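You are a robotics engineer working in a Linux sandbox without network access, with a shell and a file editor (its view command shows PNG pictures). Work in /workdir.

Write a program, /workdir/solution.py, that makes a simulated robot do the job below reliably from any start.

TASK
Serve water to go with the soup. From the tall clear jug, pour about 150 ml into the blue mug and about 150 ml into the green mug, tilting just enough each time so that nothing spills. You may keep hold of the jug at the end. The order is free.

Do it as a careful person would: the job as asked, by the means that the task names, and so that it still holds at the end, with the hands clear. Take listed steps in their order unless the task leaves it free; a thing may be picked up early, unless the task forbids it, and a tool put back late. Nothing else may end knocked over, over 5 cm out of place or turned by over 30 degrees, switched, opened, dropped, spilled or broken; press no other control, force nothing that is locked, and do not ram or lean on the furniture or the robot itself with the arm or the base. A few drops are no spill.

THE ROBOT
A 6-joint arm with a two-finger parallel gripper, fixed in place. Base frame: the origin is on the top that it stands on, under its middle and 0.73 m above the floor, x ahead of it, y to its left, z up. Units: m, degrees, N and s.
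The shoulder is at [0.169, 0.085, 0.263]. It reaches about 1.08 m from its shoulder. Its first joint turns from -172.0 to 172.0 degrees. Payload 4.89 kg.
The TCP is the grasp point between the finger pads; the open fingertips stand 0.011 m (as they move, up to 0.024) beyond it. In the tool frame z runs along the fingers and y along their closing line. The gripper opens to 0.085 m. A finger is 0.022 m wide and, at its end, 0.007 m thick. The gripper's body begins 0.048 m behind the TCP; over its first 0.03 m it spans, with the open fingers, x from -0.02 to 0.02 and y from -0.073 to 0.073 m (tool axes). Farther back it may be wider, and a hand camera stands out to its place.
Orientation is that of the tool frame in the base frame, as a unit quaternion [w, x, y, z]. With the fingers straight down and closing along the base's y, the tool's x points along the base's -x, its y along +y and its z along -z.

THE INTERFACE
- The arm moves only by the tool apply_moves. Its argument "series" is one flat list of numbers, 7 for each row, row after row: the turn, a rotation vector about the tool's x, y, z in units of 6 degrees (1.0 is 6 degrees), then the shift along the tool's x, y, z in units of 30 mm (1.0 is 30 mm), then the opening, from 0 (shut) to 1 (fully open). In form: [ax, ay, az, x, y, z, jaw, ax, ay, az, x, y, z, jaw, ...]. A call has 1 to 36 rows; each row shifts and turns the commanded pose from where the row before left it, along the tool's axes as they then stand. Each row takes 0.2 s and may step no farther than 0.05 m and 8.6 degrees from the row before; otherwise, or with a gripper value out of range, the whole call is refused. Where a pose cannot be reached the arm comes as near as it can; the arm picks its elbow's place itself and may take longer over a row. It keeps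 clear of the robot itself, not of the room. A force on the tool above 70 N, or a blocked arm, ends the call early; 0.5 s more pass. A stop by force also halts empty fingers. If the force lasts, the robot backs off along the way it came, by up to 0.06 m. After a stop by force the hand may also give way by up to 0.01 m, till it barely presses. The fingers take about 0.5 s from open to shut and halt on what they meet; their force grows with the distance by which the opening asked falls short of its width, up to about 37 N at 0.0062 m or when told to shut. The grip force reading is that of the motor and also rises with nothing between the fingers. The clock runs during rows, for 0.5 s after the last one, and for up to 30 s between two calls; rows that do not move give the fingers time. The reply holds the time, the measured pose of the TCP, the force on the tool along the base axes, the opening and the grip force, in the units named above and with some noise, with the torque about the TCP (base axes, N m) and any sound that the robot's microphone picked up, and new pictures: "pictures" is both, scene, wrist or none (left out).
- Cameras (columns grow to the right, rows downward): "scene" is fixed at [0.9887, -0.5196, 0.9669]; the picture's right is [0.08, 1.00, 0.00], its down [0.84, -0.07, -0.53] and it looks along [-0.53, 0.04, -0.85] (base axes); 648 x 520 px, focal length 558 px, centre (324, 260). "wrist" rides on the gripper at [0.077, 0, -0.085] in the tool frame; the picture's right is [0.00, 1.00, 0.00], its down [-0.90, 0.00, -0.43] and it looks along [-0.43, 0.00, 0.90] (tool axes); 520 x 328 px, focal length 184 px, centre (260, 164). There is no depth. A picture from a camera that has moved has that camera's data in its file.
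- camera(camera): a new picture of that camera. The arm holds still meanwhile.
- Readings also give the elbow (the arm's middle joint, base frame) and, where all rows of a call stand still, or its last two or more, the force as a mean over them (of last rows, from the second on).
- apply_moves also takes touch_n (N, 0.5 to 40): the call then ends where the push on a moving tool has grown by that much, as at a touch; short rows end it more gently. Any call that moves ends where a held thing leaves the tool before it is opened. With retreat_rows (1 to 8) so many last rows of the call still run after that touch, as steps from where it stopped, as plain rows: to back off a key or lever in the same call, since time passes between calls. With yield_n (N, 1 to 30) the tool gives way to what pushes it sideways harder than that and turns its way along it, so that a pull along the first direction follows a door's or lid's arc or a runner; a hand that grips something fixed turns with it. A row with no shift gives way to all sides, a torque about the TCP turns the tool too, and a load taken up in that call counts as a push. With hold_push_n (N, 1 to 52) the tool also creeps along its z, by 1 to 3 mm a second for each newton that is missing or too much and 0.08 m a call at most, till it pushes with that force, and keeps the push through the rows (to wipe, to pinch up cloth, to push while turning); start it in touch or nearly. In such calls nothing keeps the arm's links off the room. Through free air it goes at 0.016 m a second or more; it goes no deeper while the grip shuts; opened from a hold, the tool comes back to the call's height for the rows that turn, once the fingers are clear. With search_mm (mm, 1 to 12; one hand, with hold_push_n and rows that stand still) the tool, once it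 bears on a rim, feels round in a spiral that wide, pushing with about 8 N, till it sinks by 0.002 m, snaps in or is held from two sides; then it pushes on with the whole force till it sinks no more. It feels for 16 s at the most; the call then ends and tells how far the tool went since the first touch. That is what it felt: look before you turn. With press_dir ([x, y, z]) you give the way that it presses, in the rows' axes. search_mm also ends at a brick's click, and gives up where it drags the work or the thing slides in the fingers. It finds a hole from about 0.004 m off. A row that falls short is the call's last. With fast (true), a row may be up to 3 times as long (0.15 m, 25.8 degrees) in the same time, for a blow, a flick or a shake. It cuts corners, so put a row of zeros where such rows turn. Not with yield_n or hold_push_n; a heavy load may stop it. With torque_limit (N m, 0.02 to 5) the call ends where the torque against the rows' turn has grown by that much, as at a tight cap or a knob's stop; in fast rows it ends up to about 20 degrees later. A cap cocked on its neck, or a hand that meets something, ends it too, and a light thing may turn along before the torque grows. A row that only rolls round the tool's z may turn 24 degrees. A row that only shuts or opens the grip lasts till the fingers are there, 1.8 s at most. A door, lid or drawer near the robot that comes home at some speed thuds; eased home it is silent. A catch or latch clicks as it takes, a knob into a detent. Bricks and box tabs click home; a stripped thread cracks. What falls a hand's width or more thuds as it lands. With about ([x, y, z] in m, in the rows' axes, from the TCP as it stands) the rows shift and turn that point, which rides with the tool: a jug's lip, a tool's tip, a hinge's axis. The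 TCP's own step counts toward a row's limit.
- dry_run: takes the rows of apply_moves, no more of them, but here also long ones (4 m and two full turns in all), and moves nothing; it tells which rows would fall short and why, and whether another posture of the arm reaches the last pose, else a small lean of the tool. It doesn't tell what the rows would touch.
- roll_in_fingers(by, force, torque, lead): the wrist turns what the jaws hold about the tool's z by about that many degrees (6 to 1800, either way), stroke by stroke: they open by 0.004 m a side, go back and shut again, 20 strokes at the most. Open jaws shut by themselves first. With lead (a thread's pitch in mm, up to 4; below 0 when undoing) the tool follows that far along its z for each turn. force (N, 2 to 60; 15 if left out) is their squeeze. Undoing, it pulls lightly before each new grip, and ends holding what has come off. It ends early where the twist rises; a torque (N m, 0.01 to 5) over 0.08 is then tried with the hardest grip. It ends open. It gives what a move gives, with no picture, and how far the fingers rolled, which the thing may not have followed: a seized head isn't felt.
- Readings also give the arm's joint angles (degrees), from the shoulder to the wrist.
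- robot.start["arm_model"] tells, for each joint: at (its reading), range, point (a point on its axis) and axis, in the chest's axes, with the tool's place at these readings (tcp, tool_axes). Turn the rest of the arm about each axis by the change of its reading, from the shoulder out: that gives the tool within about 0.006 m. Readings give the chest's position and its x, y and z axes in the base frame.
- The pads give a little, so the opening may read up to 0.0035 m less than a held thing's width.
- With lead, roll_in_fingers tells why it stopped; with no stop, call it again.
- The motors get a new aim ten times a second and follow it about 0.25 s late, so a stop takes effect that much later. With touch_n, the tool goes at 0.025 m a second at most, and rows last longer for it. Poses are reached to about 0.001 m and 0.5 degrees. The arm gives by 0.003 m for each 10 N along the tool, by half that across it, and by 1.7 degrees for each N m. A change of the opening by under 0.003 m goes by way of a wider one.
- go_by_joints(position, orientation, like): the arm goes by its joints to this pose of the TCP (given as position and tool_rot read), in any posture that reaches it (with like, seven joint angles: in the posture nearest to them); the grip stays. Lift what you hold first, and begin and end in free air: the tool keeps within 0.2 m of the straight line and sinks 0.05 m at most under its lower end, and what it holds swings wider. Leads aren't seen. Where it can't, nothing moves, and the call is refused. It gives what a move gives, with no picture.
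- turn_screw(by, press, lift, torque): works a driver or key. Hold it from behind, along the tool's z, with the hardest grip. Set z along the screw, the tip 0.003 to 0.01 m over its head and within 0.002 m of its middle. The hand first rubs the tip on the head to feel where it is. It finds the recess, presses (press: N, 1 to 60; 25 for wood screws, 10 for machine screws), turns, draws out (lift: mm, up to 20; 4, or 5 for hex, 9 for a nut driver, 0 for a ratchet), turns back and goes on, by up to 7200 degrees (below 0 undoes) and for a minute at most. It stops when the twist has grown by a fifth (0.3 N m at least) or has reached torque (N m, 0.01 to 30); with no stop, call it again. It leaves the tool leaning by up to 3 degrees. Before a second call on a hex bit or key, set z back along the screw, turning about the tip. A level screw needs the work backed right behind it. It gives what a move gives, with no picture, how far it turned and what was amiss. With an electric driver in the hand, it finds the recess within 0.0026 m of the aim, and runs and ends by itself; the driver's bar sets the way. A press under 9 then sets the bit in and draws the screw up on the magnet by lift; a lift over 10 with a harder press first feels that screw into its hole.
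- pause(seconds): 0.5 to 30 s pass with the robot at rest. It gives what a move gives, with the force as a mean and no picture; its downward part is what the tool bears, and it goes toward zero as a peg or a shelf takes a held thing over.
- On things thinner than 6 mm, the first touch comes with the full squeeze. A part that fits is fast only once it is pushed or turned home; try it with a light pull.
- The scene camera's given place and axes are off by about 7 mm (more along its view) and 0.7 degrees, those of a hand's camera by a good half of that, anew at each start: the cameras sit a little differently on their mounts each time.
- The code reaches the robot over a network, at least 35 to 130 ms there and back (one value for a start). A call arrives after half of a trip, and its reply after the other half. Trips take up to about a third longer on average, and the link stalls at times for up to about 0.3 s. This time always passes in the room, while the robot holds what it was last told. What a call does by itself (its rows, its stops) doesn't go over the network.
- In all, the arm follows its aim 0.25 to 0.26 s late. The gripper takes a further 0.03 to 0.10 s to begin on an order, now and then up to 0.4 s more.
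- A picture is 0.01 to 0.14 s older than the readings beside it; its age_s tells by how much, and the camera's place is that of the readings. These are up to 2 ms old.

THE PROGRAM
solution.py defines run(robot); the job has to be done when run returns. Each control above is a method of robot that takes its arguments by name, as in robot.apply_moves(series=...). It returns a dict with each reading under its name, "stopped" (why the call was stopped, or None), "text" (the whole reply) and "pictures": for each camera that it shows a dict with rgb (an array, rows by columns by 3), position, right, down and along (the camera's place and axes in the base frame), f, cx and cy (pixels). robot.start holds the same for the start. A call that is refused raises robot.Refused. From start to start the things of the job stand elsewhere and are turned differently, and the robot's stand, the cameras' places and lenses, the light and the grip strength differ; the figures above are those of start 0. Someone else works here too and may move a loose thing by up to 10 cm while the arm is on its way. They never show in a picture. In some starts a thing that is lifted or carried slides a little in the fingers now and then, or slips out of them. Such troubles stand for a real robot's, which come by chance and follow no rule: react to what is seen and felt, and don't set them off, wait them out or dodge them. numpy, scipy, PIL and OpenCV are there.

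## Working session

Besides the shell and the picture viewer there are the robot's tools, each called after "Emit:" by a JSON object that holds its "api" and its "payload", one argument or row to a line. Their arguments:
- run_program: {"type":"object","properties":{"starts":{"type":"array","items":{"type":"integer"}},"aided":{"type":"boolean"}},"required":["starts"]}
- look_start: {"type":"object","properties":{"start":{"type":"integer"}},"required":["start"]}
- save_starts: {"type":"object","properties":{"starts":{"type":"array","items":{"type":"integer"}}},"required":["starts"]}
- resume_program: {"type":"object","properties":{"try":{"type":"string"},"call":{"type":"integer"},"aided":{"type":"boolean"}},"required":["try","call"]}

Start 0 reads:
time: 0.0
position: [0.4578, -0.2921, 0.3417]
tool_rot: [0.0, 0.0, 1.0, 0.0]
contact_force: [-0.5, 0.1, -0.5]
wrist_torque: [0.01, 0.02, -0.01]
finger_gap: 0.0851
finger_force: 0.1
joint angles: [-52.0, -0.4, 0.0, 105.8, 105.4, 90.0, -52.0]
elbow: [0.0645, 0.004, 0.689]
chest position: [-0.0001, -0.0001, 0.2631]
chest axes: [[1.0, 0.0, 0.0], [0.0, 1.0, 0.0], [0.0, 0.0, 1.0]]
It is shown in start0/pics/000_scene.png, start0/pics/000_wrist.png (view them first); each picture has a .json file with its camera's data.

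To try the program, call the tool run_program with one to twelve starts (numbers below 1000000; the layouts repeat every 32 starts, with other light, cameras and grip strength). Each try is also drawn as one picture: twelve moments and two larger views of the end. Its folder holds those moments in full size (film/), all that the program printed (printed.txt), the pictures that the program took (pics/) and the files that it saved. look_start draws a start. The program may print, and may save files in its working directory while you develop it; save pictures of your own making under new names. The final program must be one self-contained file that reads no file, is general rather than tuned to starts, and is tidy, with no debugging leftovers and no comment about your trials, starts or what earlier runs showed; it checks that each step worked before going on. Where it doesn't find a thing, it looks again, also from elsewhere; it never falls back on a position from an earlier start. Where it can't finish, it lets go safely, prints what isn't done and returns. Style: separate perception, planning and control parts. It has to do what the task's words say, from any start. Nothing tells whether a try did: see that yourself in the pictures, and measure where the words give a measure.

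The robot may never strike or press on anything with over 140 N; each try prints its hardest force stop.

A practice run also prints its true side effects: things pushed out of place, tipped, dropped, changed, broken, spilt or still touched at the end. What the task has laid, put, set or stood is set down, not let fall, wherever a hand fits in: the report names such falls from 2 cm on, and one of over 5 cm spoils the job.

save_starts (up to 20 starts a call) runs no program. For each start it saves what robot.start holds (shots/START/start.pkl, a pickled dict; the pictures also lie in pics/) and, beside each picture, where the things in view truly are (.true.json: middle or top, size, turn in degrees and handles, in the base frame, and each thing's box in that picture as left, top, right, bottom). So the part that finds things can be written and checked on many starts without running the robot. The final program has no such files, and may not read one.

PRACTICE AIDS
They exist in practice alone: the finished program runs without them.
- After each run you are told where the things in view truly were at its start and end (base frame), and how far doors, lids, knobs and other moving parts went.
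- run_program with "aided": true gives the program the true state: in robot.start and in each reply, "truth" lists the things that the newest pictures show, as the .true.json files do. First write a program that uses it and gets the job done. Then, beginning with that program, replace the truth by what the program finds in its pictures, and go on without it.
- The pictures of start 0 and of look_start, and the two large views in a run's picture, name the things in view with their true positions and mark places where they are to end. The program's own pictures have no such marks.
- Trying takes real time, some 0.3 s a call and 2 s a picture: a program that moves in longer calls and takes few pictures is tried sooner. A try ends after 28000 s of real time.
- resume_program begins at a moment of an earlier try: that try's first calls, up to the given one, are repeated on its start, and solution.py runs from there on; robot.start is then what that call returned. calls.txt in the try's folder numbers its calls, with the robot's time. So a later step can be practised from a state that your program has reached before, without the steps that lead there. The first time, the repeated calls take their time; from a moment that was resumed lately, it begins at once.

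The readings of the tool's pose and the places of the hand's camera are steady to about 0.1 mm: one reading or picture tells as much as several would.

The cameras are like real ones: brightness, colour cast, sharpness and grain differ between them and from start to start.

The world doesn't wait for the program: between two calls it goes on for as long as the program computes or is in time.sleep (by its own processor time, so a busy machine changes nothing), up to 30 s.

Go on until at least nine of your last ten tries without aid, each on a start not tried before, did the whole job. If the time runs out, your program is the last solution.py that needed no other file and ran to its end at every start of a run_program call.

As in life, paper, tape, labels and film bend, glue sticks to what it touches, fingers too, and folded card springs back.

```bash
cd /workdir; ls -laR . | head -50; cat start0/pics/*.json; nproc; free -g; python3 --version
```

```text
.:
total 16
drwxr-xr-x  4 agent agent 4096 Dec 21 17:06 .
drwxr-xr-x 22 root  root  4096 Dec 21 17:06 ..
drwxr-xr-x  2 agent agent 4096 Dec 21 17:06 pics
drwxr-xr-x  3 agent agent 4096 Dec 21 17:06 start0

./pics:
total 8
drwxr-xr-x 2 agent agent 4096 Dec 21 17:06 .
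drwxr-xr-x 4 agent agent 4096 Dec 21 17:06 ..

./start0:
total 12
drwxr-xr-x 3 agent agent 4096 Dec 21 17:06 .
drwxr-xr-x 4 agent agent 4096 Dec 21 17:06 ..
drwxr-xr-x 2 agent agent 4096 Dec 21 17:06 pics

./start0/pics:
total 880
drwxr-xr-x 2 agent agent   4096 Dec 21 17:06 .
drwxr-xr-x 3 agent agent   4096 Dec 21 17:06 ..
-rw-r--r-- 1 agent agent    197 Jan  1  1970 000_scene.json
-rw-r--r-- 1 agent agent 607346 Jan  1  1970 000_scene.png
-rw-r--r-- 1 agent agent    194 Jan  1  1970 000_wrist.json
-rw-r--r-- 1 agent agent 272054 Jan  1  1970 000_wrist.png
{"position": [0.9887, -0.5196, 0.9669], "right": [0.0826, 0.9966, 0.0], "down": [0.8436, -0.0699, -0.5325], "along": [-0.5307, 0.044, -0.8464], "f": 557.6, "cx": 324.0, "cy": 260.0, "age_s": 0.032}{"position": [0.3817, -0.2927, 0.4266], "right": [-0.0, 1.0, 0.0002], "down": [0.9025, -0.0001, 0.4306], "along": [0.4306, 0.0001, -0.9025], "f": 183.9, "cx": 260.0, "cy": 164.0, "age_s": 0.028}2
               total        used        free      shared  buff/cache   available
Mem:               3           0           3           0           0           3
Swap:              0           0           0
Python 3.13.15
```

View /workdir/start0/pics/000_scene.png

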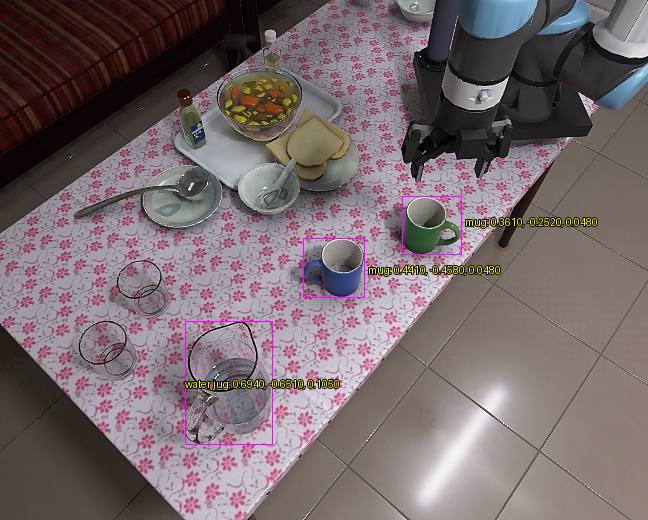

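View /workdir/start0/pics/000_wrist.png

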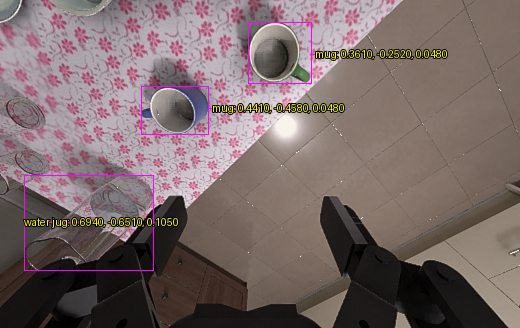

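Emit:
{"api": "save_starts", "payload": {
  "starts": [0,1,2,3,4,5,6,7,8,9,10,11,12,13,14,15,16,17,18,19]
}}

```text
shots/0: start.pkl, pics/000_scene.true.json, pics/000_wrist.true.json
shots/1: start.pkl, pics/000_scene.true.json, pics/000_wrist.true.json
shots/2: start.pkl, pics/000_scene.true.json, pics/000_wrist.true.json
shots/3: start.pkl, pics/000_scene.true.json, pics/000_wrist.true.json
shots/4: start.pkl, pics/000_scene.true.json, pics/000_wrist.true.json
shots/5: start.pkl, pics/000_scene.true.json, pics/000_wrist.true.json
shots/6: start.pkl, pics/000_scene.true.json, pics/000_wrist.true.json
shots/7: start.pkl, pics/000_scene.true.json, pics/000_wrist.true.json
shots/8: start.pkl, pics/000_scene.true.json, pics/000_wrist.true.json
shots/9: start.pkl, pics/000_scene.true.json, pics/000_wrist.true.json
shots/10: start.pkl, pics/000_scene.true.json, pics/000_wrist.true.json
shots/11: start.pkl, pics/000_scene.true.json, pics/000_wrist.true.json
shots/12: start.pkl, pics/000_scene.true.json, pics/000_wrist.true.json
shots/13: start.pkl, pics/000_scene.true.json, pics/000_wrist.true.json
shots/14: start.pkl, pics/000_scene.true.json, pics/000_wrist.true.json
shots/15: start.pkl, pics/000_scene.true.json, pics/000_wrist.true.json
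shots/16: start.pkl, pics/000_scene.true.json, pics/000_wrist.true.json
shots/17: start.pkl, pics/000_scene.true.json, pics/000_wrist.true.json
shots/18: start.pkl, pics/000_scene.true.json, pics/000_wrist.true.json
shots/19: start.pkl, pics/000_scene.true.json, pics/000_wrist.true.json
```

Emit:
{"api": "save_starts", "payload": {
  "starts": [20,21,22,23,24,25,26,27,28,29,30,31,32,33,34,35,36,37,38,39]
}}

```text
shots/20: start.pkl, pics/000_scene.true.json, pics/000_wrist.true.json
shots/21: start.pkl, pics/000_scene.true.json, pics/000_wrist.true.json
shots/22: start.pkl, pics/000_scene.true.json, pics/000_wrist.true.json
shots/23: start.pkl, pics/000_scene.true.json, pics/000_wrist.true.json
shots/24: start.pkl, pics/000_scene.true.json, pics/000_wrist.true.json
shots/25: start.pkl, pics/000_scene.true.json, pics/000_wrist.true.json
shots/26: start.pkl, pics/000_scene.true.json, pics/000_wrist.true.json
shots/27: start.pkl, pics/000_scene.true.json, pics/000_wrist.true.json
shots/28: start.pkl, pics/000_scene.true.json, pics/000_wrist.true.json
shots/29: start.pkl, pics/000_scene.true.json, pics/000_wrist.true.json
shots/30: start.pkl, pics/000_scene.true.json, pics/000_wrist.true.json
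shots/31: start.pkl, pics/000_scene.true.json, pics/000_wrist.true.json
shots/32: start.pkl, pics/000_scene.true.json, pics/000_wrist.true.json
shots/33: start.pkl, pics/000_scene.true.json, pics/000_wrist.true.json
shots/34: start.pkl, pics/000_scene.true.json, pics/000_wrist.true.json
shots/35: start.pkl, pics/000_scene.true.json, pics/000_wrist.true.json
shots/36: start.pkl, pics/000_scene.true.json, pics/000_wrist.true.json
shots/37: start.pkl, pics/000_scene.true.json, pics/000_wrist.true.json
shots/38: start.pkl, pics/000_scene.true.json, pics/000_wrist.true.json
shots/39: start.pkl, pics/000_scene.true.json, pics/000_wrist.true.json
```

```bash
cd /workdir; ls -R shots/0; cat shots/0/pics/*.true.json; python3 -c "
import pickle,pprint
d=pickle.load(open('shots/0/start.pkl','rb'))
for k,v in d.items():
    if k=='pictures':
        for c,p in v.items():
            print(c,{a:(b if a!='rgb' else b.shape) for a,b in p.items()})
    else: print(k,':',v)
"; pip list 2>/dev/null; which gcc g++ cc
```

```text
shots/0:
pics
start.pkl

shots/0/pics:
000_scene.json
000_scene.png
000_scene.true.json
000_wrist.json
000_wrist.png
000_wrist.true.json
{"time_s": 0.0, "things": [{"name": "water jug", "centre": [0.694, -0.651, 0.105], "size": [0.175, 0.119, 0.21], "yaw": -30.0, "tilt": 0, "foot_top_z": [0.0, 0.21], "handles": [[0.764, -0.691, 0.134]], "box": [185, 321, 272, 444]}, {"name": "mug", "centre": [0.441, -0.458, 0.048], "size": [0.116, 0.078, 0.095], "yaw": -83.0, "tilt": 0, "foot_top_z": [0.0, 0.095], "handles": [[0.448, -0.512, 0.056]], "box": [303, 238, 364, 297]}, {"name": "mug", "centre": [0.361, -0.252, 0.048], "size": [0.116, 0.078, 0.095], "yaw": 61.0, "tilt": 0, "foot_top_z": [0.0, 0.095], "handles": [[0.387, -0.205, 0.056]], "box": [402, 196, 461, 254]}]}{"time_s":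 0.0, "things": [{"name": "water jug", "centre": [0.694, -0.651, 0.105], "size": [0.175, 0.119, 0.21], "yaw": -30.0, "tilt": 0, "foot_top_z": [0.0, 0.21], "handles": [[0.764, -0.691, 0.134]], "box": [24, 175, 153, 270]}, {"name": "mug", "centre": [0.441, -0.458, 0.048], "size": [0.116, 0.078, 0.095], "yaw": -83.0, "tilt": 0, "foot_top_z": [0.0, 0.095], "handles": [[0.448, -0.512, 0.056]], "box": [141, 86, 208, 134]}, {"name": "mug", "centre": [0.361, -0.252, 0.048], "size": [0.116, 0.078, 0.095], "yaw": 61.0, "tilt": 0, "foot_top_z": [0.0, 0.095], "handles": [[0.387, -0.205, 0.056]], "box": [248, 22, 311, 83]}]}stopped : None
text : time: 0.0
position: [0.4578, -0.2921, 0.3417]
tool_rot: [0.0, 0.0, 1.0, 0.0]
contact_force: [-0.5, 0.1, -0.5]
wrist_torque: [0.01, 0.02, -0.01]
finger_gap: 0.0851
finger_force: 0.1
joint angles: [-52.0, -0.4, 0.0, 105.8, 105.4, 90.0, -52.0]
elbow: [0.0645, 0.004, 0.689]
chest position: [-0.0001, -0.0001, 0.2631]
chest axes: [[1.0, 0.0, 0.0], [0.0, 1.0, 0.0], [0.0, 0.0, 1.0]]
time : 0.0
position : [0.4578, -0.2921, 0.3417]
tool_rot : [0.0, 0.0, 1.0, 0.0]
contact_force : [-0.5, 0.1, -0.5]
wrist_torque : [0.01, 0.02, -0.01]
finger_gap : 0.0851
finger_force : 0.1
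joint angles : [-52.0, -0.4, 0.0, 105.8, 105.4, 90.0, -52.0]
elbow : [0.0645, 0.004, 0.689]
chest position : [-0.0001, -0.0001, 0.2631]
chest axes : [[1.0, 0.0, 0.0], [0.0, 1.0, 0.0], [0.0, 0.0, 1.0]]
scene {'position': array([ 0.9887, -0.5196,  0.9669]), 'right': array([0.0826, 0.9966, 0.    ]), 'down': array([ 0.8436, -0.0699, -0.5325]), 'along': array([-0.5307,  0.044 , -0.8464]), 'f': 557.6, 'cx': 324.0, 'cy': 260.0, 'age_s': 0.032, 'rgb': (520, 648, 3)}
wrist {'position': array([ 0.3817, -0.2927,  0.4266]), 'right': array([-0.e+00,  1.e+00,  2.e-04]), 'down': array([ 9.025e-01, -1.000e-04,  4.306e-01]), 'along': array([ 4.306e-01,  1.000e-04, -9.025e-01]), 'f': 183.9, 'cx': 260.0, 'cy': 164.0, 'age_s': 0.028, 'rgb': (328, 520, 3)}
arm_model : {'at': [-52.03, -0.39, 0.0, 105.81, 105.43, 90.0, -52.04], 'range': [[-170.0, 170.0], [-95.0, 112.0], [0.0, 0.0], [2.0, 164.0], [-66.0, 273.0], [-170.0, 170.0], [-175.0, 175.0]], 'point': [[0.06, 0.0, 0.0], [0.1688, 0.0849, 0.0], [0.1688, 0.0849, 0.0], [0.0637, 0.0066, 0.425], [0.2962, -0.2913, 0.3208], [0.3963, -0.2132, 0.3208], [0.4579, -0.2921, 0.2208]], 'axis': [[0.0, 0.0, 1.0], [0.7884, 0.6152, 0.0], [0.0, 0.0, 0.0], [0.7884, 0.6152, 0.0], [-0.7884, -0.6152, 0.0], [-0.6152, 0.7884, -0.0001], [0.0001, -0.0001, -1.0]], 'slides': [False, False, False, False, False, False, False], 'tcp': [0.4579, -0.2921, 0.0788], 'tool_axes': [[-1.0, -0.0001, -0.0001], [-0.0001, 1.0, -0.0001], [0.0001, -0.0001, -1.0]]}which: no gcc in (/usr/local/sbin:/usr/local/bin:/usr/sbin:/usr/bin:/sbin:/bin)
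which: no g++ in (/usr/local/sbin:/usr/local/bin:/usr/sbin:/usr/bin:/sbin:/bin)
which: no cc in (/usr/local/sbin:/usr/local/bin:/usr/sbin:/usr/bin:/sbin:/bin)
```

```bash
cd /workdir; python3 -c "
import numpy,scipy,cv2,PIL;print(numpy.__version__,scipy.__version__,cv2.__version__,PIL.__version__)
import pickle,json,numpy as np
for s in range(40):
    d=pickle.load(open(f'shots/{s}/start.pkl','rb'))
    t=json.load(open(f'shots/{s}/pics/000_scene.true.json'))['things']
    sc=d['pictures']['scene']
    print(s,'tcp',d['position'],d['tool_rot'],'cam',sc['position'],sc['along'],sc['f'],sc['rgb'].shape,d['pictures']['wrist']['f'],d['pictures']['wrist']['rgb'].shape)
    for x in t: print('    ',x['name'],x['centre'],x['size'],x['yaw'],x.get('handles'))
"; python3 -c "import matplotlib" ; python3 -c "import sklearn"; python3 -c "import torch"; python3 -c "import numba"
```

```text
2.3.5 1.16.1 4.12.0 12.3.0
0 tcp [0.4578, -0.2921, 0.3417] [0.0, 0.0, 1.0, 0.0] cam [ 0.9887 -0.5196  0.9669] [-0.5307  0.044  -0.8464] 557.6 (520, 648, 3) 183.9 (328, 520, 3)
     water jug [0.694, -0.651, 0.105] [0.175, 0.119, 0.21] -30.0 [[0.764, -0.691, 0.134]]
     mug [0.441, -0.458, 0.048] [0.116, 0.078, 0.095] -83.0 [[0.448, -0.512, 0.056]]
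     mug [0.361, -0.252, 0.048] [0.116, 0.078, 0.095] 61.0 [[0.387, -0.205, 0.056]]
1 tcp [0.2228, -0.4921, 0.3682] [0.0, 0.0, 1.0, 0.0] cam [ 1.0715 -0.4519  0.9456] [-0.6022 -0.0359 -0.7975] 588.1 (520, 648, 3) 183.9 (328, 520, 3)
     water jug [0.729, -0.762, 0.105] [0.175, 0.119, 0.21] -119.0 [[0.69, -0.832, 0.134]]
     mug [0.564, -0.448, 0.048] [0.116, 0.078, 0.095] -24.0 [[0.613, -0.47, 0.056]]
     mug [0.406, -0.299, 0.048] [0.116, 0.078, 0.095] -68.0 [[0.426, -0.349, 0.056]]
     marrow piece [0.105, -0.577, 0.094] [0.019, 0.015, 0.009] 135.0 None
     marrow piece [0.117, -0.594, 0.094] [0.016, 0.016, 0.007] 135.0 None
     marrow piece [0.088, -0.559, 0.094] [0.019, 0.013, 0.008] 135.0 None
     marrow piece [0.121, -0.614, 0.094] [0.011, 0.019, 0.008] 135.0 None
     green pepper piece [0.104, -0.622, 0.094] [0.017, 0.023, 0.006] 135.0 None
     marrow piece [0.125, -0.637, 0.093] [0.02, 0.022, 0.012] 135.0 None
     marrow piece [0.059, -0.564, 0.093] [0.023, 0.019, 0.011] 135.0 None
     tomato piece [0.077, -0.592, 0.091] [0.035, 0.048, 0.014] 135.0 None
     marrow piece [0.049, -0.546, 0.094] [0.021, 0.024, 0.008] 135.0 None
     tomato piece [0.081, -0.622, 0.095] [0.014, 0.021, 0.006] 135.0 NoneTraceback (most recent call last):
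  File "<string>", line 9, in <module>
    for x in t: print('    ',x['name'],x['centre'],x['size'],x['yaw'],x.get('handles'))
                                                   ~^^^^^^^^
KeyError: 'size'
Traceback (most recent call last):
  File "<string>", line 1, in <module>
    import matplotlib
ModuleNotFoundError: No module named 'matplotlib'
Traceback (most recent call last):
  File "<string>", line 1, in <module>
    import sklearn
ModuleNotFoundError: No module named 'sklearn'
Traceback (most recent call last):
  File "<string>", line 1, in <module>
    import torch
ModuleNotFoundError: No module named 'torch'
Traceback (most recent call last):
  File "<string>", line 1, in <module>
    import numba
ModuleNotFoundError: No module named 'numba'
```

```bash
cd /workdir; mkdir -p v; python3 -c "
from PIL import Image,ImageDraw
import pickle
for k in range(6):
    W=Image.new('RGB',(648*3,520*2))
    for i in range(6):
        s=k*6+i
        d=pickle.load(open(f'shots/{s}/start.pkl','rb'))
        im=Image.fromarray(d['pictures']['scene']['rgb']); ImageDraw.Draw(im).text((5,5),str(s),fill='yellow',font_size=24)
        W.paste(im,(648*(i%3),520*(i//3)))
    W.save(f'v/m{k}.jpg',quality=90)
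"
```

```text
(no output)
```

```bash
cd /workdir; python3 -c "
import pickle,json,numpy as np
for s in range(40):
    d=pickle.load(open(f'shots/{s}/start.pkl','rb'))
    t=json.load(open(f'shots/{s}/pics/000_scene.true.json'))['things']
    sc=d['pictures']['scene']
    print(s,'tcp',d['position'],'cam',sc['position'],sc['f'],d['pictures']['wrist']['f'], set(x['name'] for x in t if x['name'] not in('mug','water jug') and 'piece' not in x['name']) or '')
    print('     ',' | '.join(f\"{x['name'][-3:]} {x['centre'][:2]} {x['yaw']} {x['size'] if x['size'] not in ([0.175, 0.119, 0.21],[0.116, 0.078, 0.095]) else ''}\" for x in t if x['name'] in('mug','water jug')))
"
```

```text
0 tcp [0.4578, -0.2921, 0.3417] cam [ 0.9887 -0.5196  0.9669] 557.6 183.9 
      jug [0.694, -0.651] -30.0  | mug [0.441, -0.458] -83.0  | mug [0.361, -0.252] 61.0 
1 tcp [0.2228, -0.4921, 0.3682] cam [ 1.0715 -0.4519  0.9456] 588.1 183.9 {'bread slice'}
      jug [0.729, -0.762] -119.0  | mug [0.564, -0.448] -24.0  | mug [0.406, -0.299] -68.0 
2 tcp [0.3304, -0.5466, 0.3774] cam [ 0.8656 -0.8367  0.8839] 447.3 183.9 {'soup spoon', 'bread slice', 'bread plate', 'soup bowl'}
      jug [0.641, -0.669] 50.0  | mug [0.311, -0.444] -54.0  | mug [0.18, -0.273] -25.0 
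3 tcp [0.0733, -0.57, 0.4328] cam [ 0.9745 -0.0937  0.8131] 616.2 183.9 {'bottle cap'}
      jug [0.663, -0.657] 27.0  | mug [0.421, -0.558] -135.0  | mug [0.21, -0.256] 102.0 
4 tcp [-0.0033, -0.5401, 0.4361] cam [ 0.2145 -1.031   0.9019] 597.8 183.9 {'bottle cap'}
      jug [0.504, -0.706] 46.0  | mug [0.583, -0.502] -40.0  | mug [0.362, -0.411] 137.0 
5 tcp [0.3185, -0.4062, 0.3411] cam [ 1.1019 -0.7112  0.8354] 468.3 183.9 {'soup spoon', 'bread slice', 'bread plate', 'soup bowl'}
      jug [0.719, -0.636] 121.0  | mug [0.414, -0.479] -31.0  | mug [0.24, -0.159] -130.0 
6 tcp [0.2434, -0.4673, 0.3715] cam [ 0.6833 -1.0639  0.9193] 524.3 183.9 {'soup spoon', 'bread slice', 'bread plate', 'soup bowl'}
      jug [0.649, -0.765] 11.0  | mug [0.377, -0.291] -175.0  | mug [0.219, -0.361] -96.0 
7 tcp [0.2437, -0.3696, 0.4083] cam [ 0.0231 -1.1535  1.0883] 714.3 183.9 {'bread slice', 'bread plate'}
      jug [0.433, -0.663] 56.0  | mug [0.537, -0.424] -99.0  | mug [0.405, -0.251] 45.0 
8 tcp [0.4468, -0.4422, 0.3958] cam [0.8    0.0498 0.7908] 700.2 183.9 
      jug [0.472, -0.666] 44.0  | mug [0.357, -0.513] -60.0  | mug [0.214, -0.323] -127.0 
9 tcp [0.4791, -0.0277, 0.3494] cam [ 0.4189 -0.9344  0.9345] 577.1 183.9 
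      jug [0.69, -0.636] -15.0  | mug [0.411, -0.47] -29.0  | mug [0.31, -0.298] -157.0 
10 tcp [0.4029, -0.2929, 0.4195] cam [ 0.7593 -0.7285  0.9737] 584.8 183.9 
      jug [0.615, -0.587] -163.0  | mug [0.473, -0.447] 95.0  | mug [0.28, -0.131] 49.0 
11 tcp [0.0751, -0.4947, 0.4105] cam [ 0.9115 -0.0076  0.7671] 492.9 183.9 
      jug [0.786, -0.704] 41.0  | mug [0.688, -0.557] -49.0  | mug [0.508, -0.373] -139.0 
12 tcp [0.3367, -0.5161, 0.3632] cam [ 0.9331 -0.6439  0.9413] 453.4 183.9 {'soup spoon', 'bread slice', 'bread plate', 'soup bowl'}
      jug [0.66, -0.612] -81.0  | mug [0.364, -0.688] -32.0  | mug [0.313, -0.249] -122.0 
13 tcp [0.0813, -0.5296, 0.4204] cam [ 0.1904 -1.214   1.1911] 714.3 183.9 
      jug [0.582, -0.671] 40.0  | mug [0.448, -0.514] 27.0  | mug [0.551, -0.411] -121.0 
14 tcp [0.359, -0.4039, 0.3418] cam [ 0.4821 -1.0016  0.8882] 666.5 183.9 {'soup spoon', 'bread slice', 'bread plate', 'soup bowl'}
      jug [0.615, -0.704] -43.0  | mug [0.532, -0.449] -150.0  | mug [0.344, -0.454] -164.0 
15 tcp [0.327, -0.4209, 0.35] cam [ 0.8422 -0.3743  0.8686] 602.8 183.9 {'soup spoon', 'bread slice', 'bread plate', 'soup bowl'}
      jug [0.552, -0.555] -113.0  | mug [0.398, -0.673] -168.0  | mug [0.321, -0.36] 112.0 
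16 tcp [0.3826, -0.4361, 0.3754] cam [ 0.3756 -1.0841  0.7605] 617.4 183.9 {'soup spoon', 'bread slice', 'bread plate', 'soup bowl'}
      jug [0.407, -0.721] 128.0  | mug [0.51, -0.563] 97.0  | mug [0.528, -0.369] -3.0 
17 tcp [0.4796, -0.0758, 0.4337] cam [ 1.1176 -0.6714  0.9248] 475.7 183.9 
      jug [0.73, -0.757] -113.0  | mug [0.672, -0.513] -151.0  | mug [0.391, -0.308] -31.0 
18 tcp [0.627, -0.145, 0.3936] cam [-0.1773 -0.573   0.9007] 534.6 183.9 
      jug [0.641, -0.594] -31.0  | mug [0.423, -0.428] 107.0  | mug [0.17, -0.287] -148.0 
19 tcp [0.3299, -0.4921, 0.3699] cam [0.536  0.2341 0.8273] 541.9 183.9 {'bread plate', 'bottle cap', 'soup spoon', 'bread slice', 'soup bowl'}
      jug [0.675, -0.574] 3.0  | mug [0.504, -0.459] 148.0  | mug [0.298, -0.328] -168.0 
20 tcp [0.4344, -0.1482, 0.3312] cam [ 0.6915 -0.6993  0.9097] 484.6 183.9 
      jug [0.441, -0.624] 143.0  | mug [0.601, -0.448] 125.0  | mug [0.311, -0.255] 160.0 
21 tcp [0.1416, -0.5878, 0.3559] cam [0.6845 0.0853 0.8523] 693.7 183.9 {'bottle cap'}
      jug [0.645, -0.569] -28.0  | mug [0.448, -0.483] -60.0  | mug [0.352, -0.281] 17.0 
22 tcp [0.557, -0.3287, 0.3787] cam [ 0.5278 -0.9933  0.9556] 612.3 183.9 
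      jug [0.684, -0.685] 6.0  | mug [0.591, -0.465] -59.0  | mug [0.326, -0.245] 115.0 
23 tcp [0.4666, -0.2423, 0.3689] cam [ 0.7113 -0.9608  0.7574] 585.1 183.9 
      jug [0.432, -0.701] 139.0  | mug [0.542, -0.508] -92.0  | mug [0.423, -0.394] -124.0 
24 tcp [0.3488, -0.2966, 0.3563] cam [ 0.7507 -0.7643  0.8223] 514.9 183.9 
      jug [0.507, -0.508] 110.0  | mug [0.427, -0.322] 124.0  | mug [0.172, -0.29] -140.0 
25 tcp [0.342, -0.4862, 0.3791] cam [ 0.9656 -0.5402  0.8491] 472.7 183.9 {'soup spoon', 'bread slice', 'bread plate', 'soup bowl'}
      jug [0.633, -0.509] -132.0  | mug [0.349, -0.344] -99.0  | mug [0.189, -0.286] -31.0 
26 tcp [0.1286, -0.474, 0.4253] cam [ 0.3745 -1.0706  0.9051] 618.0 183.9 {'bread slice'}
      jug [0.616, -0.728] 63.0  | mug [0.451, -0.515] 152.0  | mug [0.392, -0.327] 61.0 
27 tcp [0.0889, -0.4299, 0.4346] cam [ 0.8012 -0.986   0.9151] 486.9 183.9 {'bread slice', 'bottle cap'}
      jug [0.704, -0.702] -154.0  | mug [0.457, -0.621] -104.0  | mug [0.359, -0.311] -25.0 
28 tcp [0.0843, -0.5721, 0.3361] cam [ 1.0289 -0.4667  0.8   ] 531.2 183.9 {'bottle cap'}
      jug [0.64, -0.494] -59.0  | mug [0.505, -0.638] 124.0  | mug [0.282, -0.239] 57.0 
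29 tcp [0.1955, -0.5811, 0.3655] cam [ 0.5225 -1.0188  0.7986] 687.6 183.9 {'bottle cap'}
      jug [0.58, -0.634] 27.0  | mug [0.568, -0.409] 40.0  | mug [0.396, -0.477] 86.0 
30 tcp [0.3331, -0.4192, 0.3392] cam [ 1.0559 -0.4376  0.9154] 561.8 183.9 {'soup spoon', 'bread slice', 'bread plate', 'soup bowl'}
      jug [0.704, -0.749] -129.0  | mug [0.475, -0.666] -142.0  | mug [0.209, -0.305] 156.0 
31 tcp [0.2076, -0.4469, 0.3484] cam [ 0.9778 -0.7865  0.8239] 485.1 183.9 {'bread slice', 'bread plate', 'soup spoon'}
      jug [0.665, -0.63] 90.0  | mug [0.462, -0.565] -22.0  | mug [0.34, -0.374] -134.0 
32 tcp [0.6255, 0.0248, 0.3795] cam [ 0.4373 -0.9085  0.9263] 579.2 183.9 
      jug [0.694, -0.651] -30.0  | mug [0.441, -0.458] -83.0  | mug [0.361, -0.252] 61.0 
33 tcp [0.5745, -0.1005, 0.3443] cam [ 1.1264 -0.6837  0.9147] 487.9 183.9 
      jug [0.729, -0.762] -119.0  | mug [0.564, -0.448] -24.0  | mug [0.406, -0.299] -68.0 
34 tcp [-0.0121, -0.531, 0.36] cam [ 0.9504 -0.1154  0.8125] 594.4 183.9 {'bottle cap'}
      jug [0.641, -0.669] 50.0  | mug [0.311, -0.444] -54.0  | mug [0.18, -0.273] -25.0 
35 tcp [0.1483, -0.5362, 0.4208] cam [ 0.8824 -0.8064  0.9249] 435.5 183.9 {'bottle cap'}
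      jug [0.663, -0.657] 27.0  | mug [0.421, -0.558] -135.0  | mug [0.21, -0.256] 102.0 
36 tcp [0.2557, -0.5001, 0.3619] cam [-0.0097 -1.1232  1.0883] 714.3 183.9 {'soup spoon', 'bread slice', 'bread plate', 'soup bowl'}
      jug [0.504, -0.706] 46.0  | mug [0.583, -0.502] -40.0  | mug [0.362, -0.411] 137.0 
37 tcp [0.3043, -0.5632, 0.3365] cam [ 0.7469 -1.085   0.8433] 572.6 183.9 {'tumbler', 'side plate', 'soup spoon', 'steel ladle', 'bread slice', 'soup bowl'}
      jug [0.719, -0.636] 121.0  | mug [0.414, -0.479] -31.0  | mug [0.24, -0.159] -130.0 
38 tcp [0.4514, -0.1701, 0.3411] cam [ 0.2915 -1.0217  0.9662] 530.1 183.9 
      jug [0.649, -0.765] 11.0  | mug [0.377, -0.291] -176.0  | mug [0.219, -0.361] -96.0 
39 tcp [0.3035, -0.4297, 0.4332] cam [ 0.2524 -1.0089  0.796 ] 643.2 183.9 {'bread slice', 'soup bowl', 'soup spoon'}
      jug [0.433, -0.663] 56.0  | mug [0.537, -0.424] -99.0  | mug [0.405, -0.251] 44.0 
```

View /workdir/v/m0.jpg

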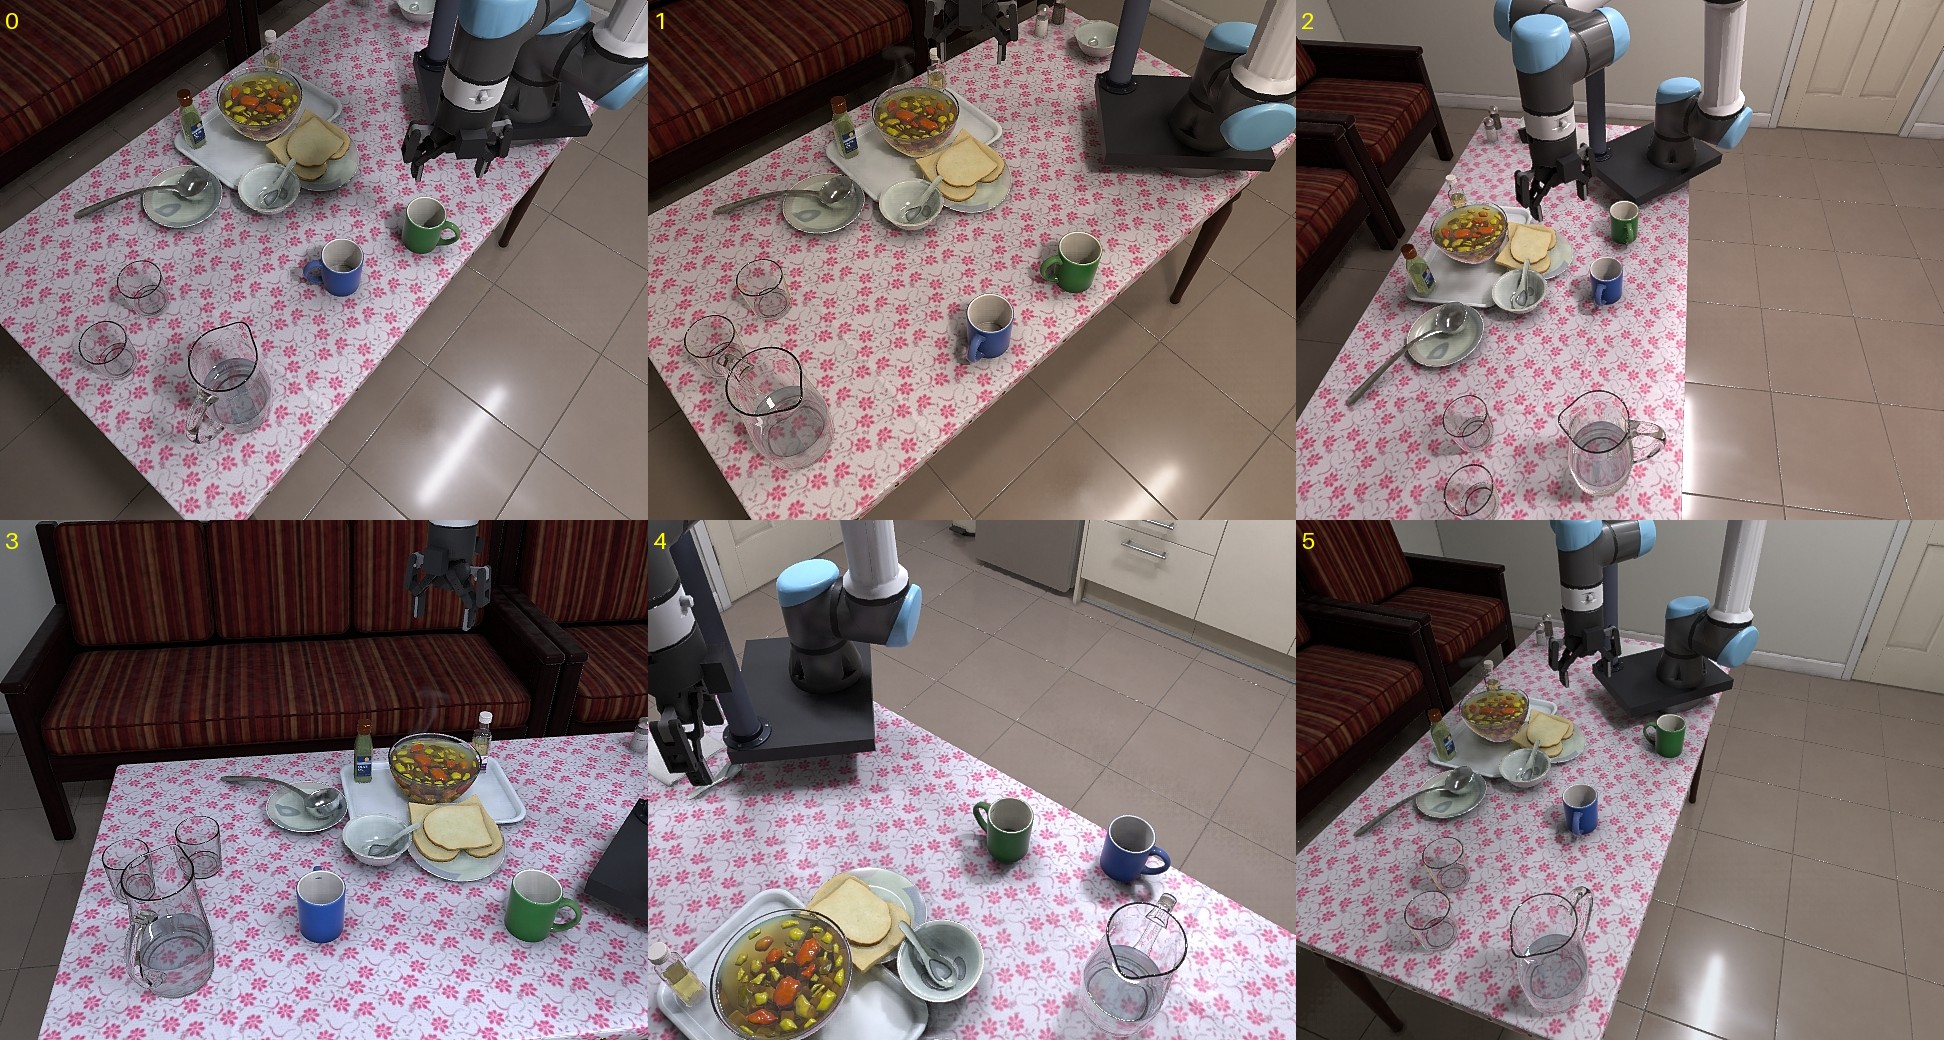

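View /workdir/v/m1.jpg

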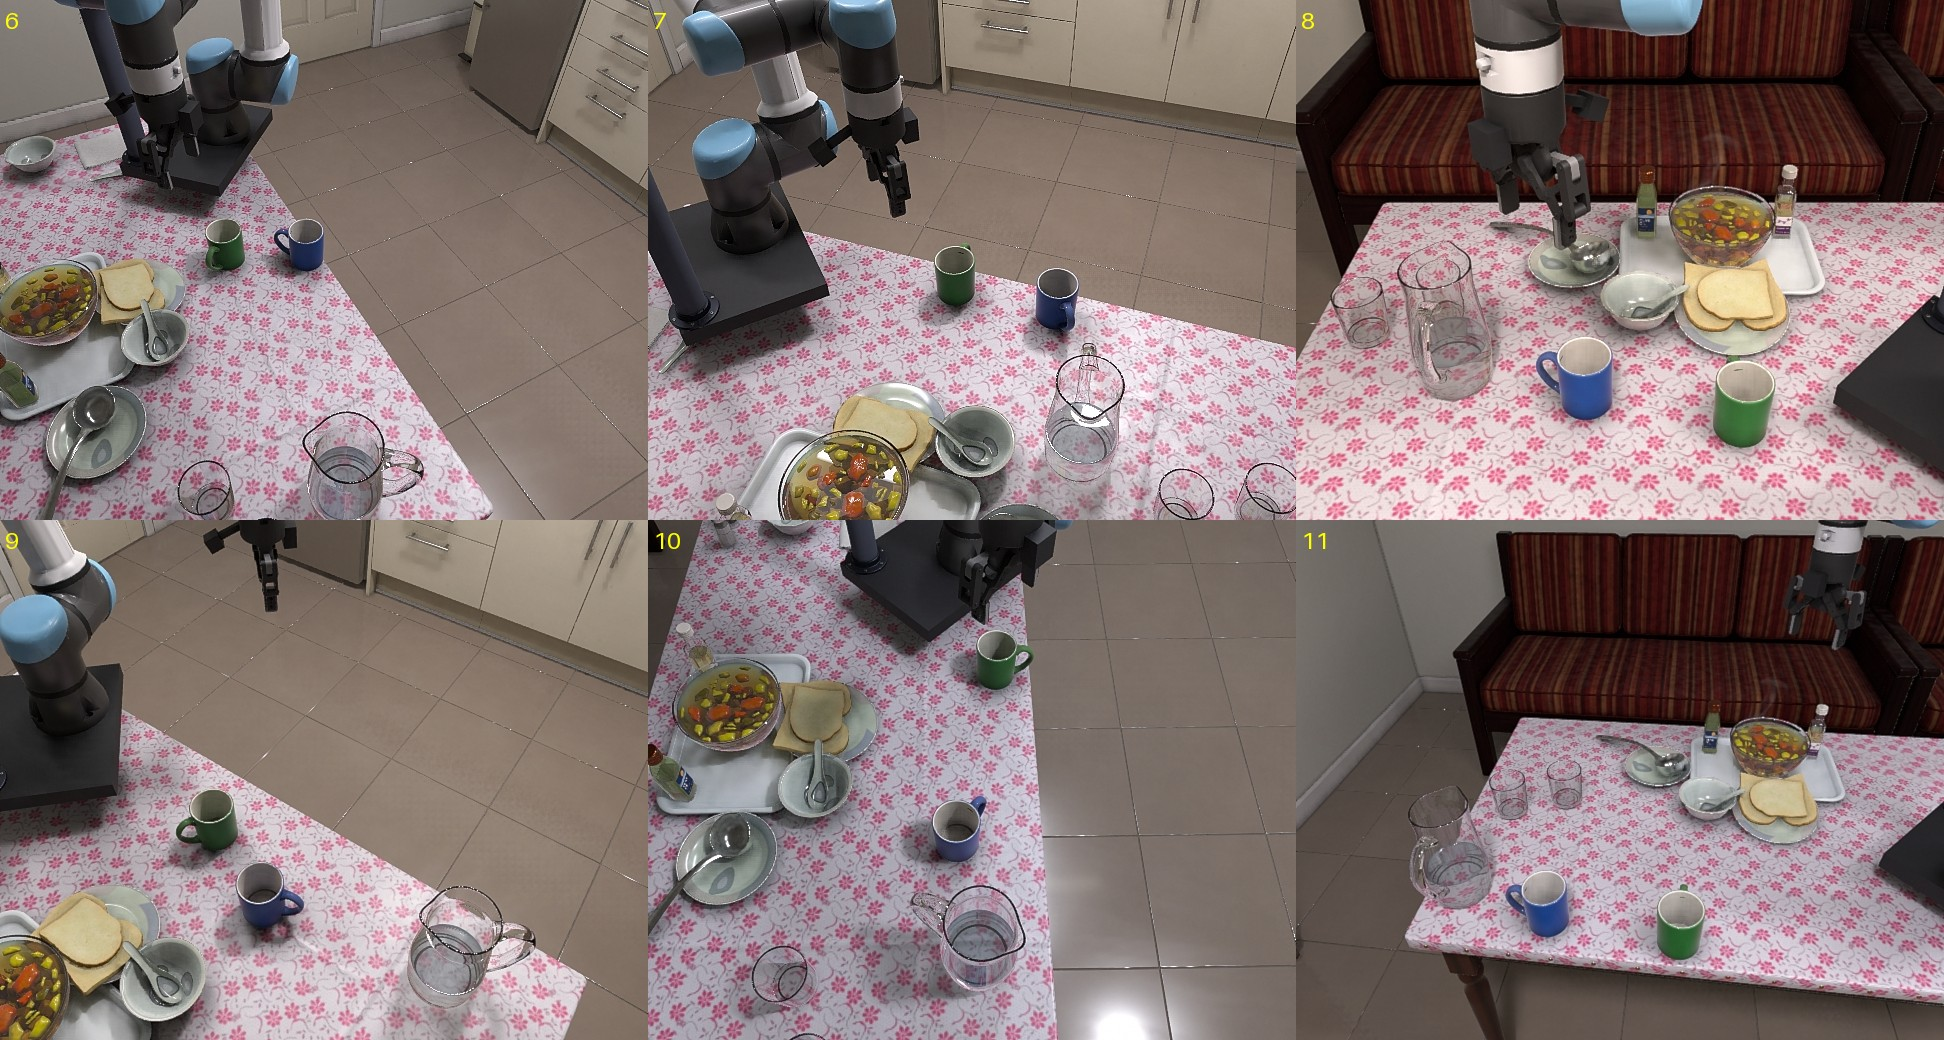

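```bash
cd /workdir; python3 -c "
from PIL import Image,ImageDraw
import pickle,json
S=[0,2,3,8,9,11,15,16,19,21,28,34]
W=Image.new('RGB',(480*4,480*3))
for i,s in enumerate(S):
    d=pickle.load(open(f'shots/{s}/start.pkl','rb'))
    t=json.load(open(f'shots/{s}/pics/000_scene.true.json'))['things']
    b=t[0]['box']; cx=(b[0]+b[2])/2; cy=(b[1]+b[3])/2; r=max(b[2]-b[0],b[3]-b[1])/2+10
    im=Image.fromarray(d['pictures']['scene']['rgb']).crop((int(cx-r),int(cy-r),int(cx+r),int(cy+r))).resize((480,480),Image.BICUBIC)
    ImageDraw.Draw(im).text((5,5),str(s),fill='yellow',font_size=24)
    W.paste(im,(480*(i%4),480*(i//4)))
W.save('v/j.jpg',quality=92)
"; cat shots/37/pics/000_*.true.json | python3 -c "
import sys,json,re
t=sys.stdin.read()
for m in re.findall(r'\{\"name[^}]*\}',t):
    if 'piece' not in m: print(m)
"
```

```text
{"name": "water jug", "centre": [0.719, -0.636, 0.105], "size": [0.175, 0.119, 0.21], "yaw": 121.0, "tilt": 0, "foot_top_z": [0.0, 0.21], "handles": [[0.677, -0.567, 0.134]], "box": [371, 394, 465, 520]}
{"name": "mug", "centre": [0.414, -0.479, 0.048], "size": [0.116, 0.078, 0.095], "yaw": -31.0, "tilt": 0, "foot_top_z": [0.0, 0.095], "handles": [[0.46, -0.507, 0.056]], "box": [227, 322, 279, 388]}
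{"name": "mug", "centre": [0.24, -0.159, 0.048], "size": [0.116, 0.078, 0.095], "yaw": -130.0, "tilt": 0, "foot_top_z": [0.0, 0.095], "handles": [[0.205, -0.2, 0.056]], "box": [218, 212, 268, 264]}
{"name": "soup bowl", "centre": [0.195, -0.54, 0.028], "size": [0.131, 0.131, 0.055], "yaw": 135.0, "tilt": 0, "foot_top_z": [0.0, 0.056], "box": [95, 329, 170, 389]}
{"name": "soup spoon", "centre": [0.175, -0.521, 0.038], "size": [0.125, 0.032, 0.038], "yaw": 132.0, "tilt": 17, "foot_top_z": [0.002, 0.075], "handles": [[0.153, -0.497, 0.056]], "box": [119, 319, 147, 382]}
{"name": "bread slice", "centre": [0.091, -0.47, 0.03], "corners": [[0.075, -0.544, 0.049], [0.153, -0.464, 0.02], [0.118, -0.412, 0.015], [0.02, -0.463, 0.048]], "top_z": 0.057, "box": [75, 308, 146, 345]}
{"name": "steel ladle", "centre": [0.179, -0.809, 0.012], "size": [0.299, 0.073, 0.084], "yaw": -81.0, "tilt": 19, "foot_top_z": [-0.077, 0.101], "handles": [[0.189, -0.876, 0.03]], "box": [3, 405, 86, 520]}
{"name": "side plate", "centre": [0.177, -0.729, 0.011], "size": [0.171, 0.171, 0.023], "yaw": 135.0, "tilt": 0, "foot_top_z": [0.0, 0.023], "box": [5, 408, 117, 503]}
{"name": "tumbler", "centre": [0.424, -0.778, 0.046], "size": [0.08, 0.078, 0.092], "yaw": 135.0, "tilt": 0, "foot_top_z": [0.0, 0.092], "box": [146, 476, 209, 520]}
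{"name": "bread slice", "centre": [0.067, -0.437, 0.039], "corners": [[-0.002, -0.432, 0.049], [0.086, -0.499, 0.046], [0.124, -0.457, 0.03], [0.061, -0.37, 0.031]], "top_z": 0.059, "box": [78, 288, 135, 334]}
{"name": "water jug", "centre": [0.719, -0.636, 0.105], "size": [0.175, 0.119, 0.21], "yaw": 121.0, "tilt": 0, "foot_top_z": [0.0, 0.21], "handles": [[0.677, -0.567, 0.134]], "box": [197, 238, 264, 328]}
{"name": "mug", "centre": [0.414, -0.479, 0.048], "size": [0.116, 0.078, 0.095], "yaw": -31.0, "tilt": 0, "foot_top_z": [0.0, 0.095], "handles": [[0.46, -0.507, 0.056]], "box": [283, 139, 329, 192]}
{"name": "mug", "centre": [0.24, -0.159, 0.048], "size": [0.116, 0.078, 0.095], "yaw": -130.0, "tilt": 0, "foot_top_z": [0.0, 0.095], "handles": [[0.205, -0.2, 0.056]], "box": [442, 54, 520, 114]}
{"name": "soup bowl", "centre": [0.195, -0.54, 0.028], "size": [0.131, 0.131, 0.055], "yaw": 135.0, "tilt": 0, "foot_top_z": [0.0, 0.056], "box": [236, 4, 313, 94]}
{"name": "soup spoon", "centre": [0.175, -0.521, 0.038], "size": [0.125, 0.032, 0.038], "yaw": 132.0, "tilt": 17, "foot_top_z": [0.002, 0.075], "handles": [[0.153, -0.497, 0.056]], "box": [258, 5, 317, 70]}
{"name": "bread slice", "centre": [0.091, -0.47, 0.03], "corners": [[0.075, -0.544, 0.049], [0.153, -0.464, 0.02], [0.118, -0.412, 0.015], [0.02, -0.463, 0.048]], "top_z": 0.057, "box": [292, 0, 350, 29]}
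{"name": "steel ladle", "centre": [0.179, -0.809, 0.012], "size": [0.299, 0.073, 0.084], "yaw": -81.0, "tilt": 19, "foot_top_z": [-0.077, 0.101], "handles": [[0.189, -0.876, 0.03]], "box": [54, 1, 202, 68]}
{"name": "side plate", "centre": [0.177, -0.729, 0.011], "size": [0.171, 0.171, 0.023], "yaw": 135.0, "tilt": 0, "foot_top_z": [0.0, 0.023], "box": [118, 0, 216, 95]}
{"name": "tumbler", "centre": [0.424, -0.778, 0.046], "size": [0.08, 0.078, 0.092], "yaw": 135.0, "tilt": 0, "foot_top_z": [0.0, 0.092], "box": [135, 151, 188, 199]}
{"name": "bread slice", "centre": [0.067, -0.437, 0.039], "corners": [[-0.002, -0.432, 0.049], [0.086, -0.499, 0.046], [0.124, -0.457, 0.03], [0.061, -0.37, 0.031]], "top_z": 0.059, "box": [315, 0, 345, 5]}
```

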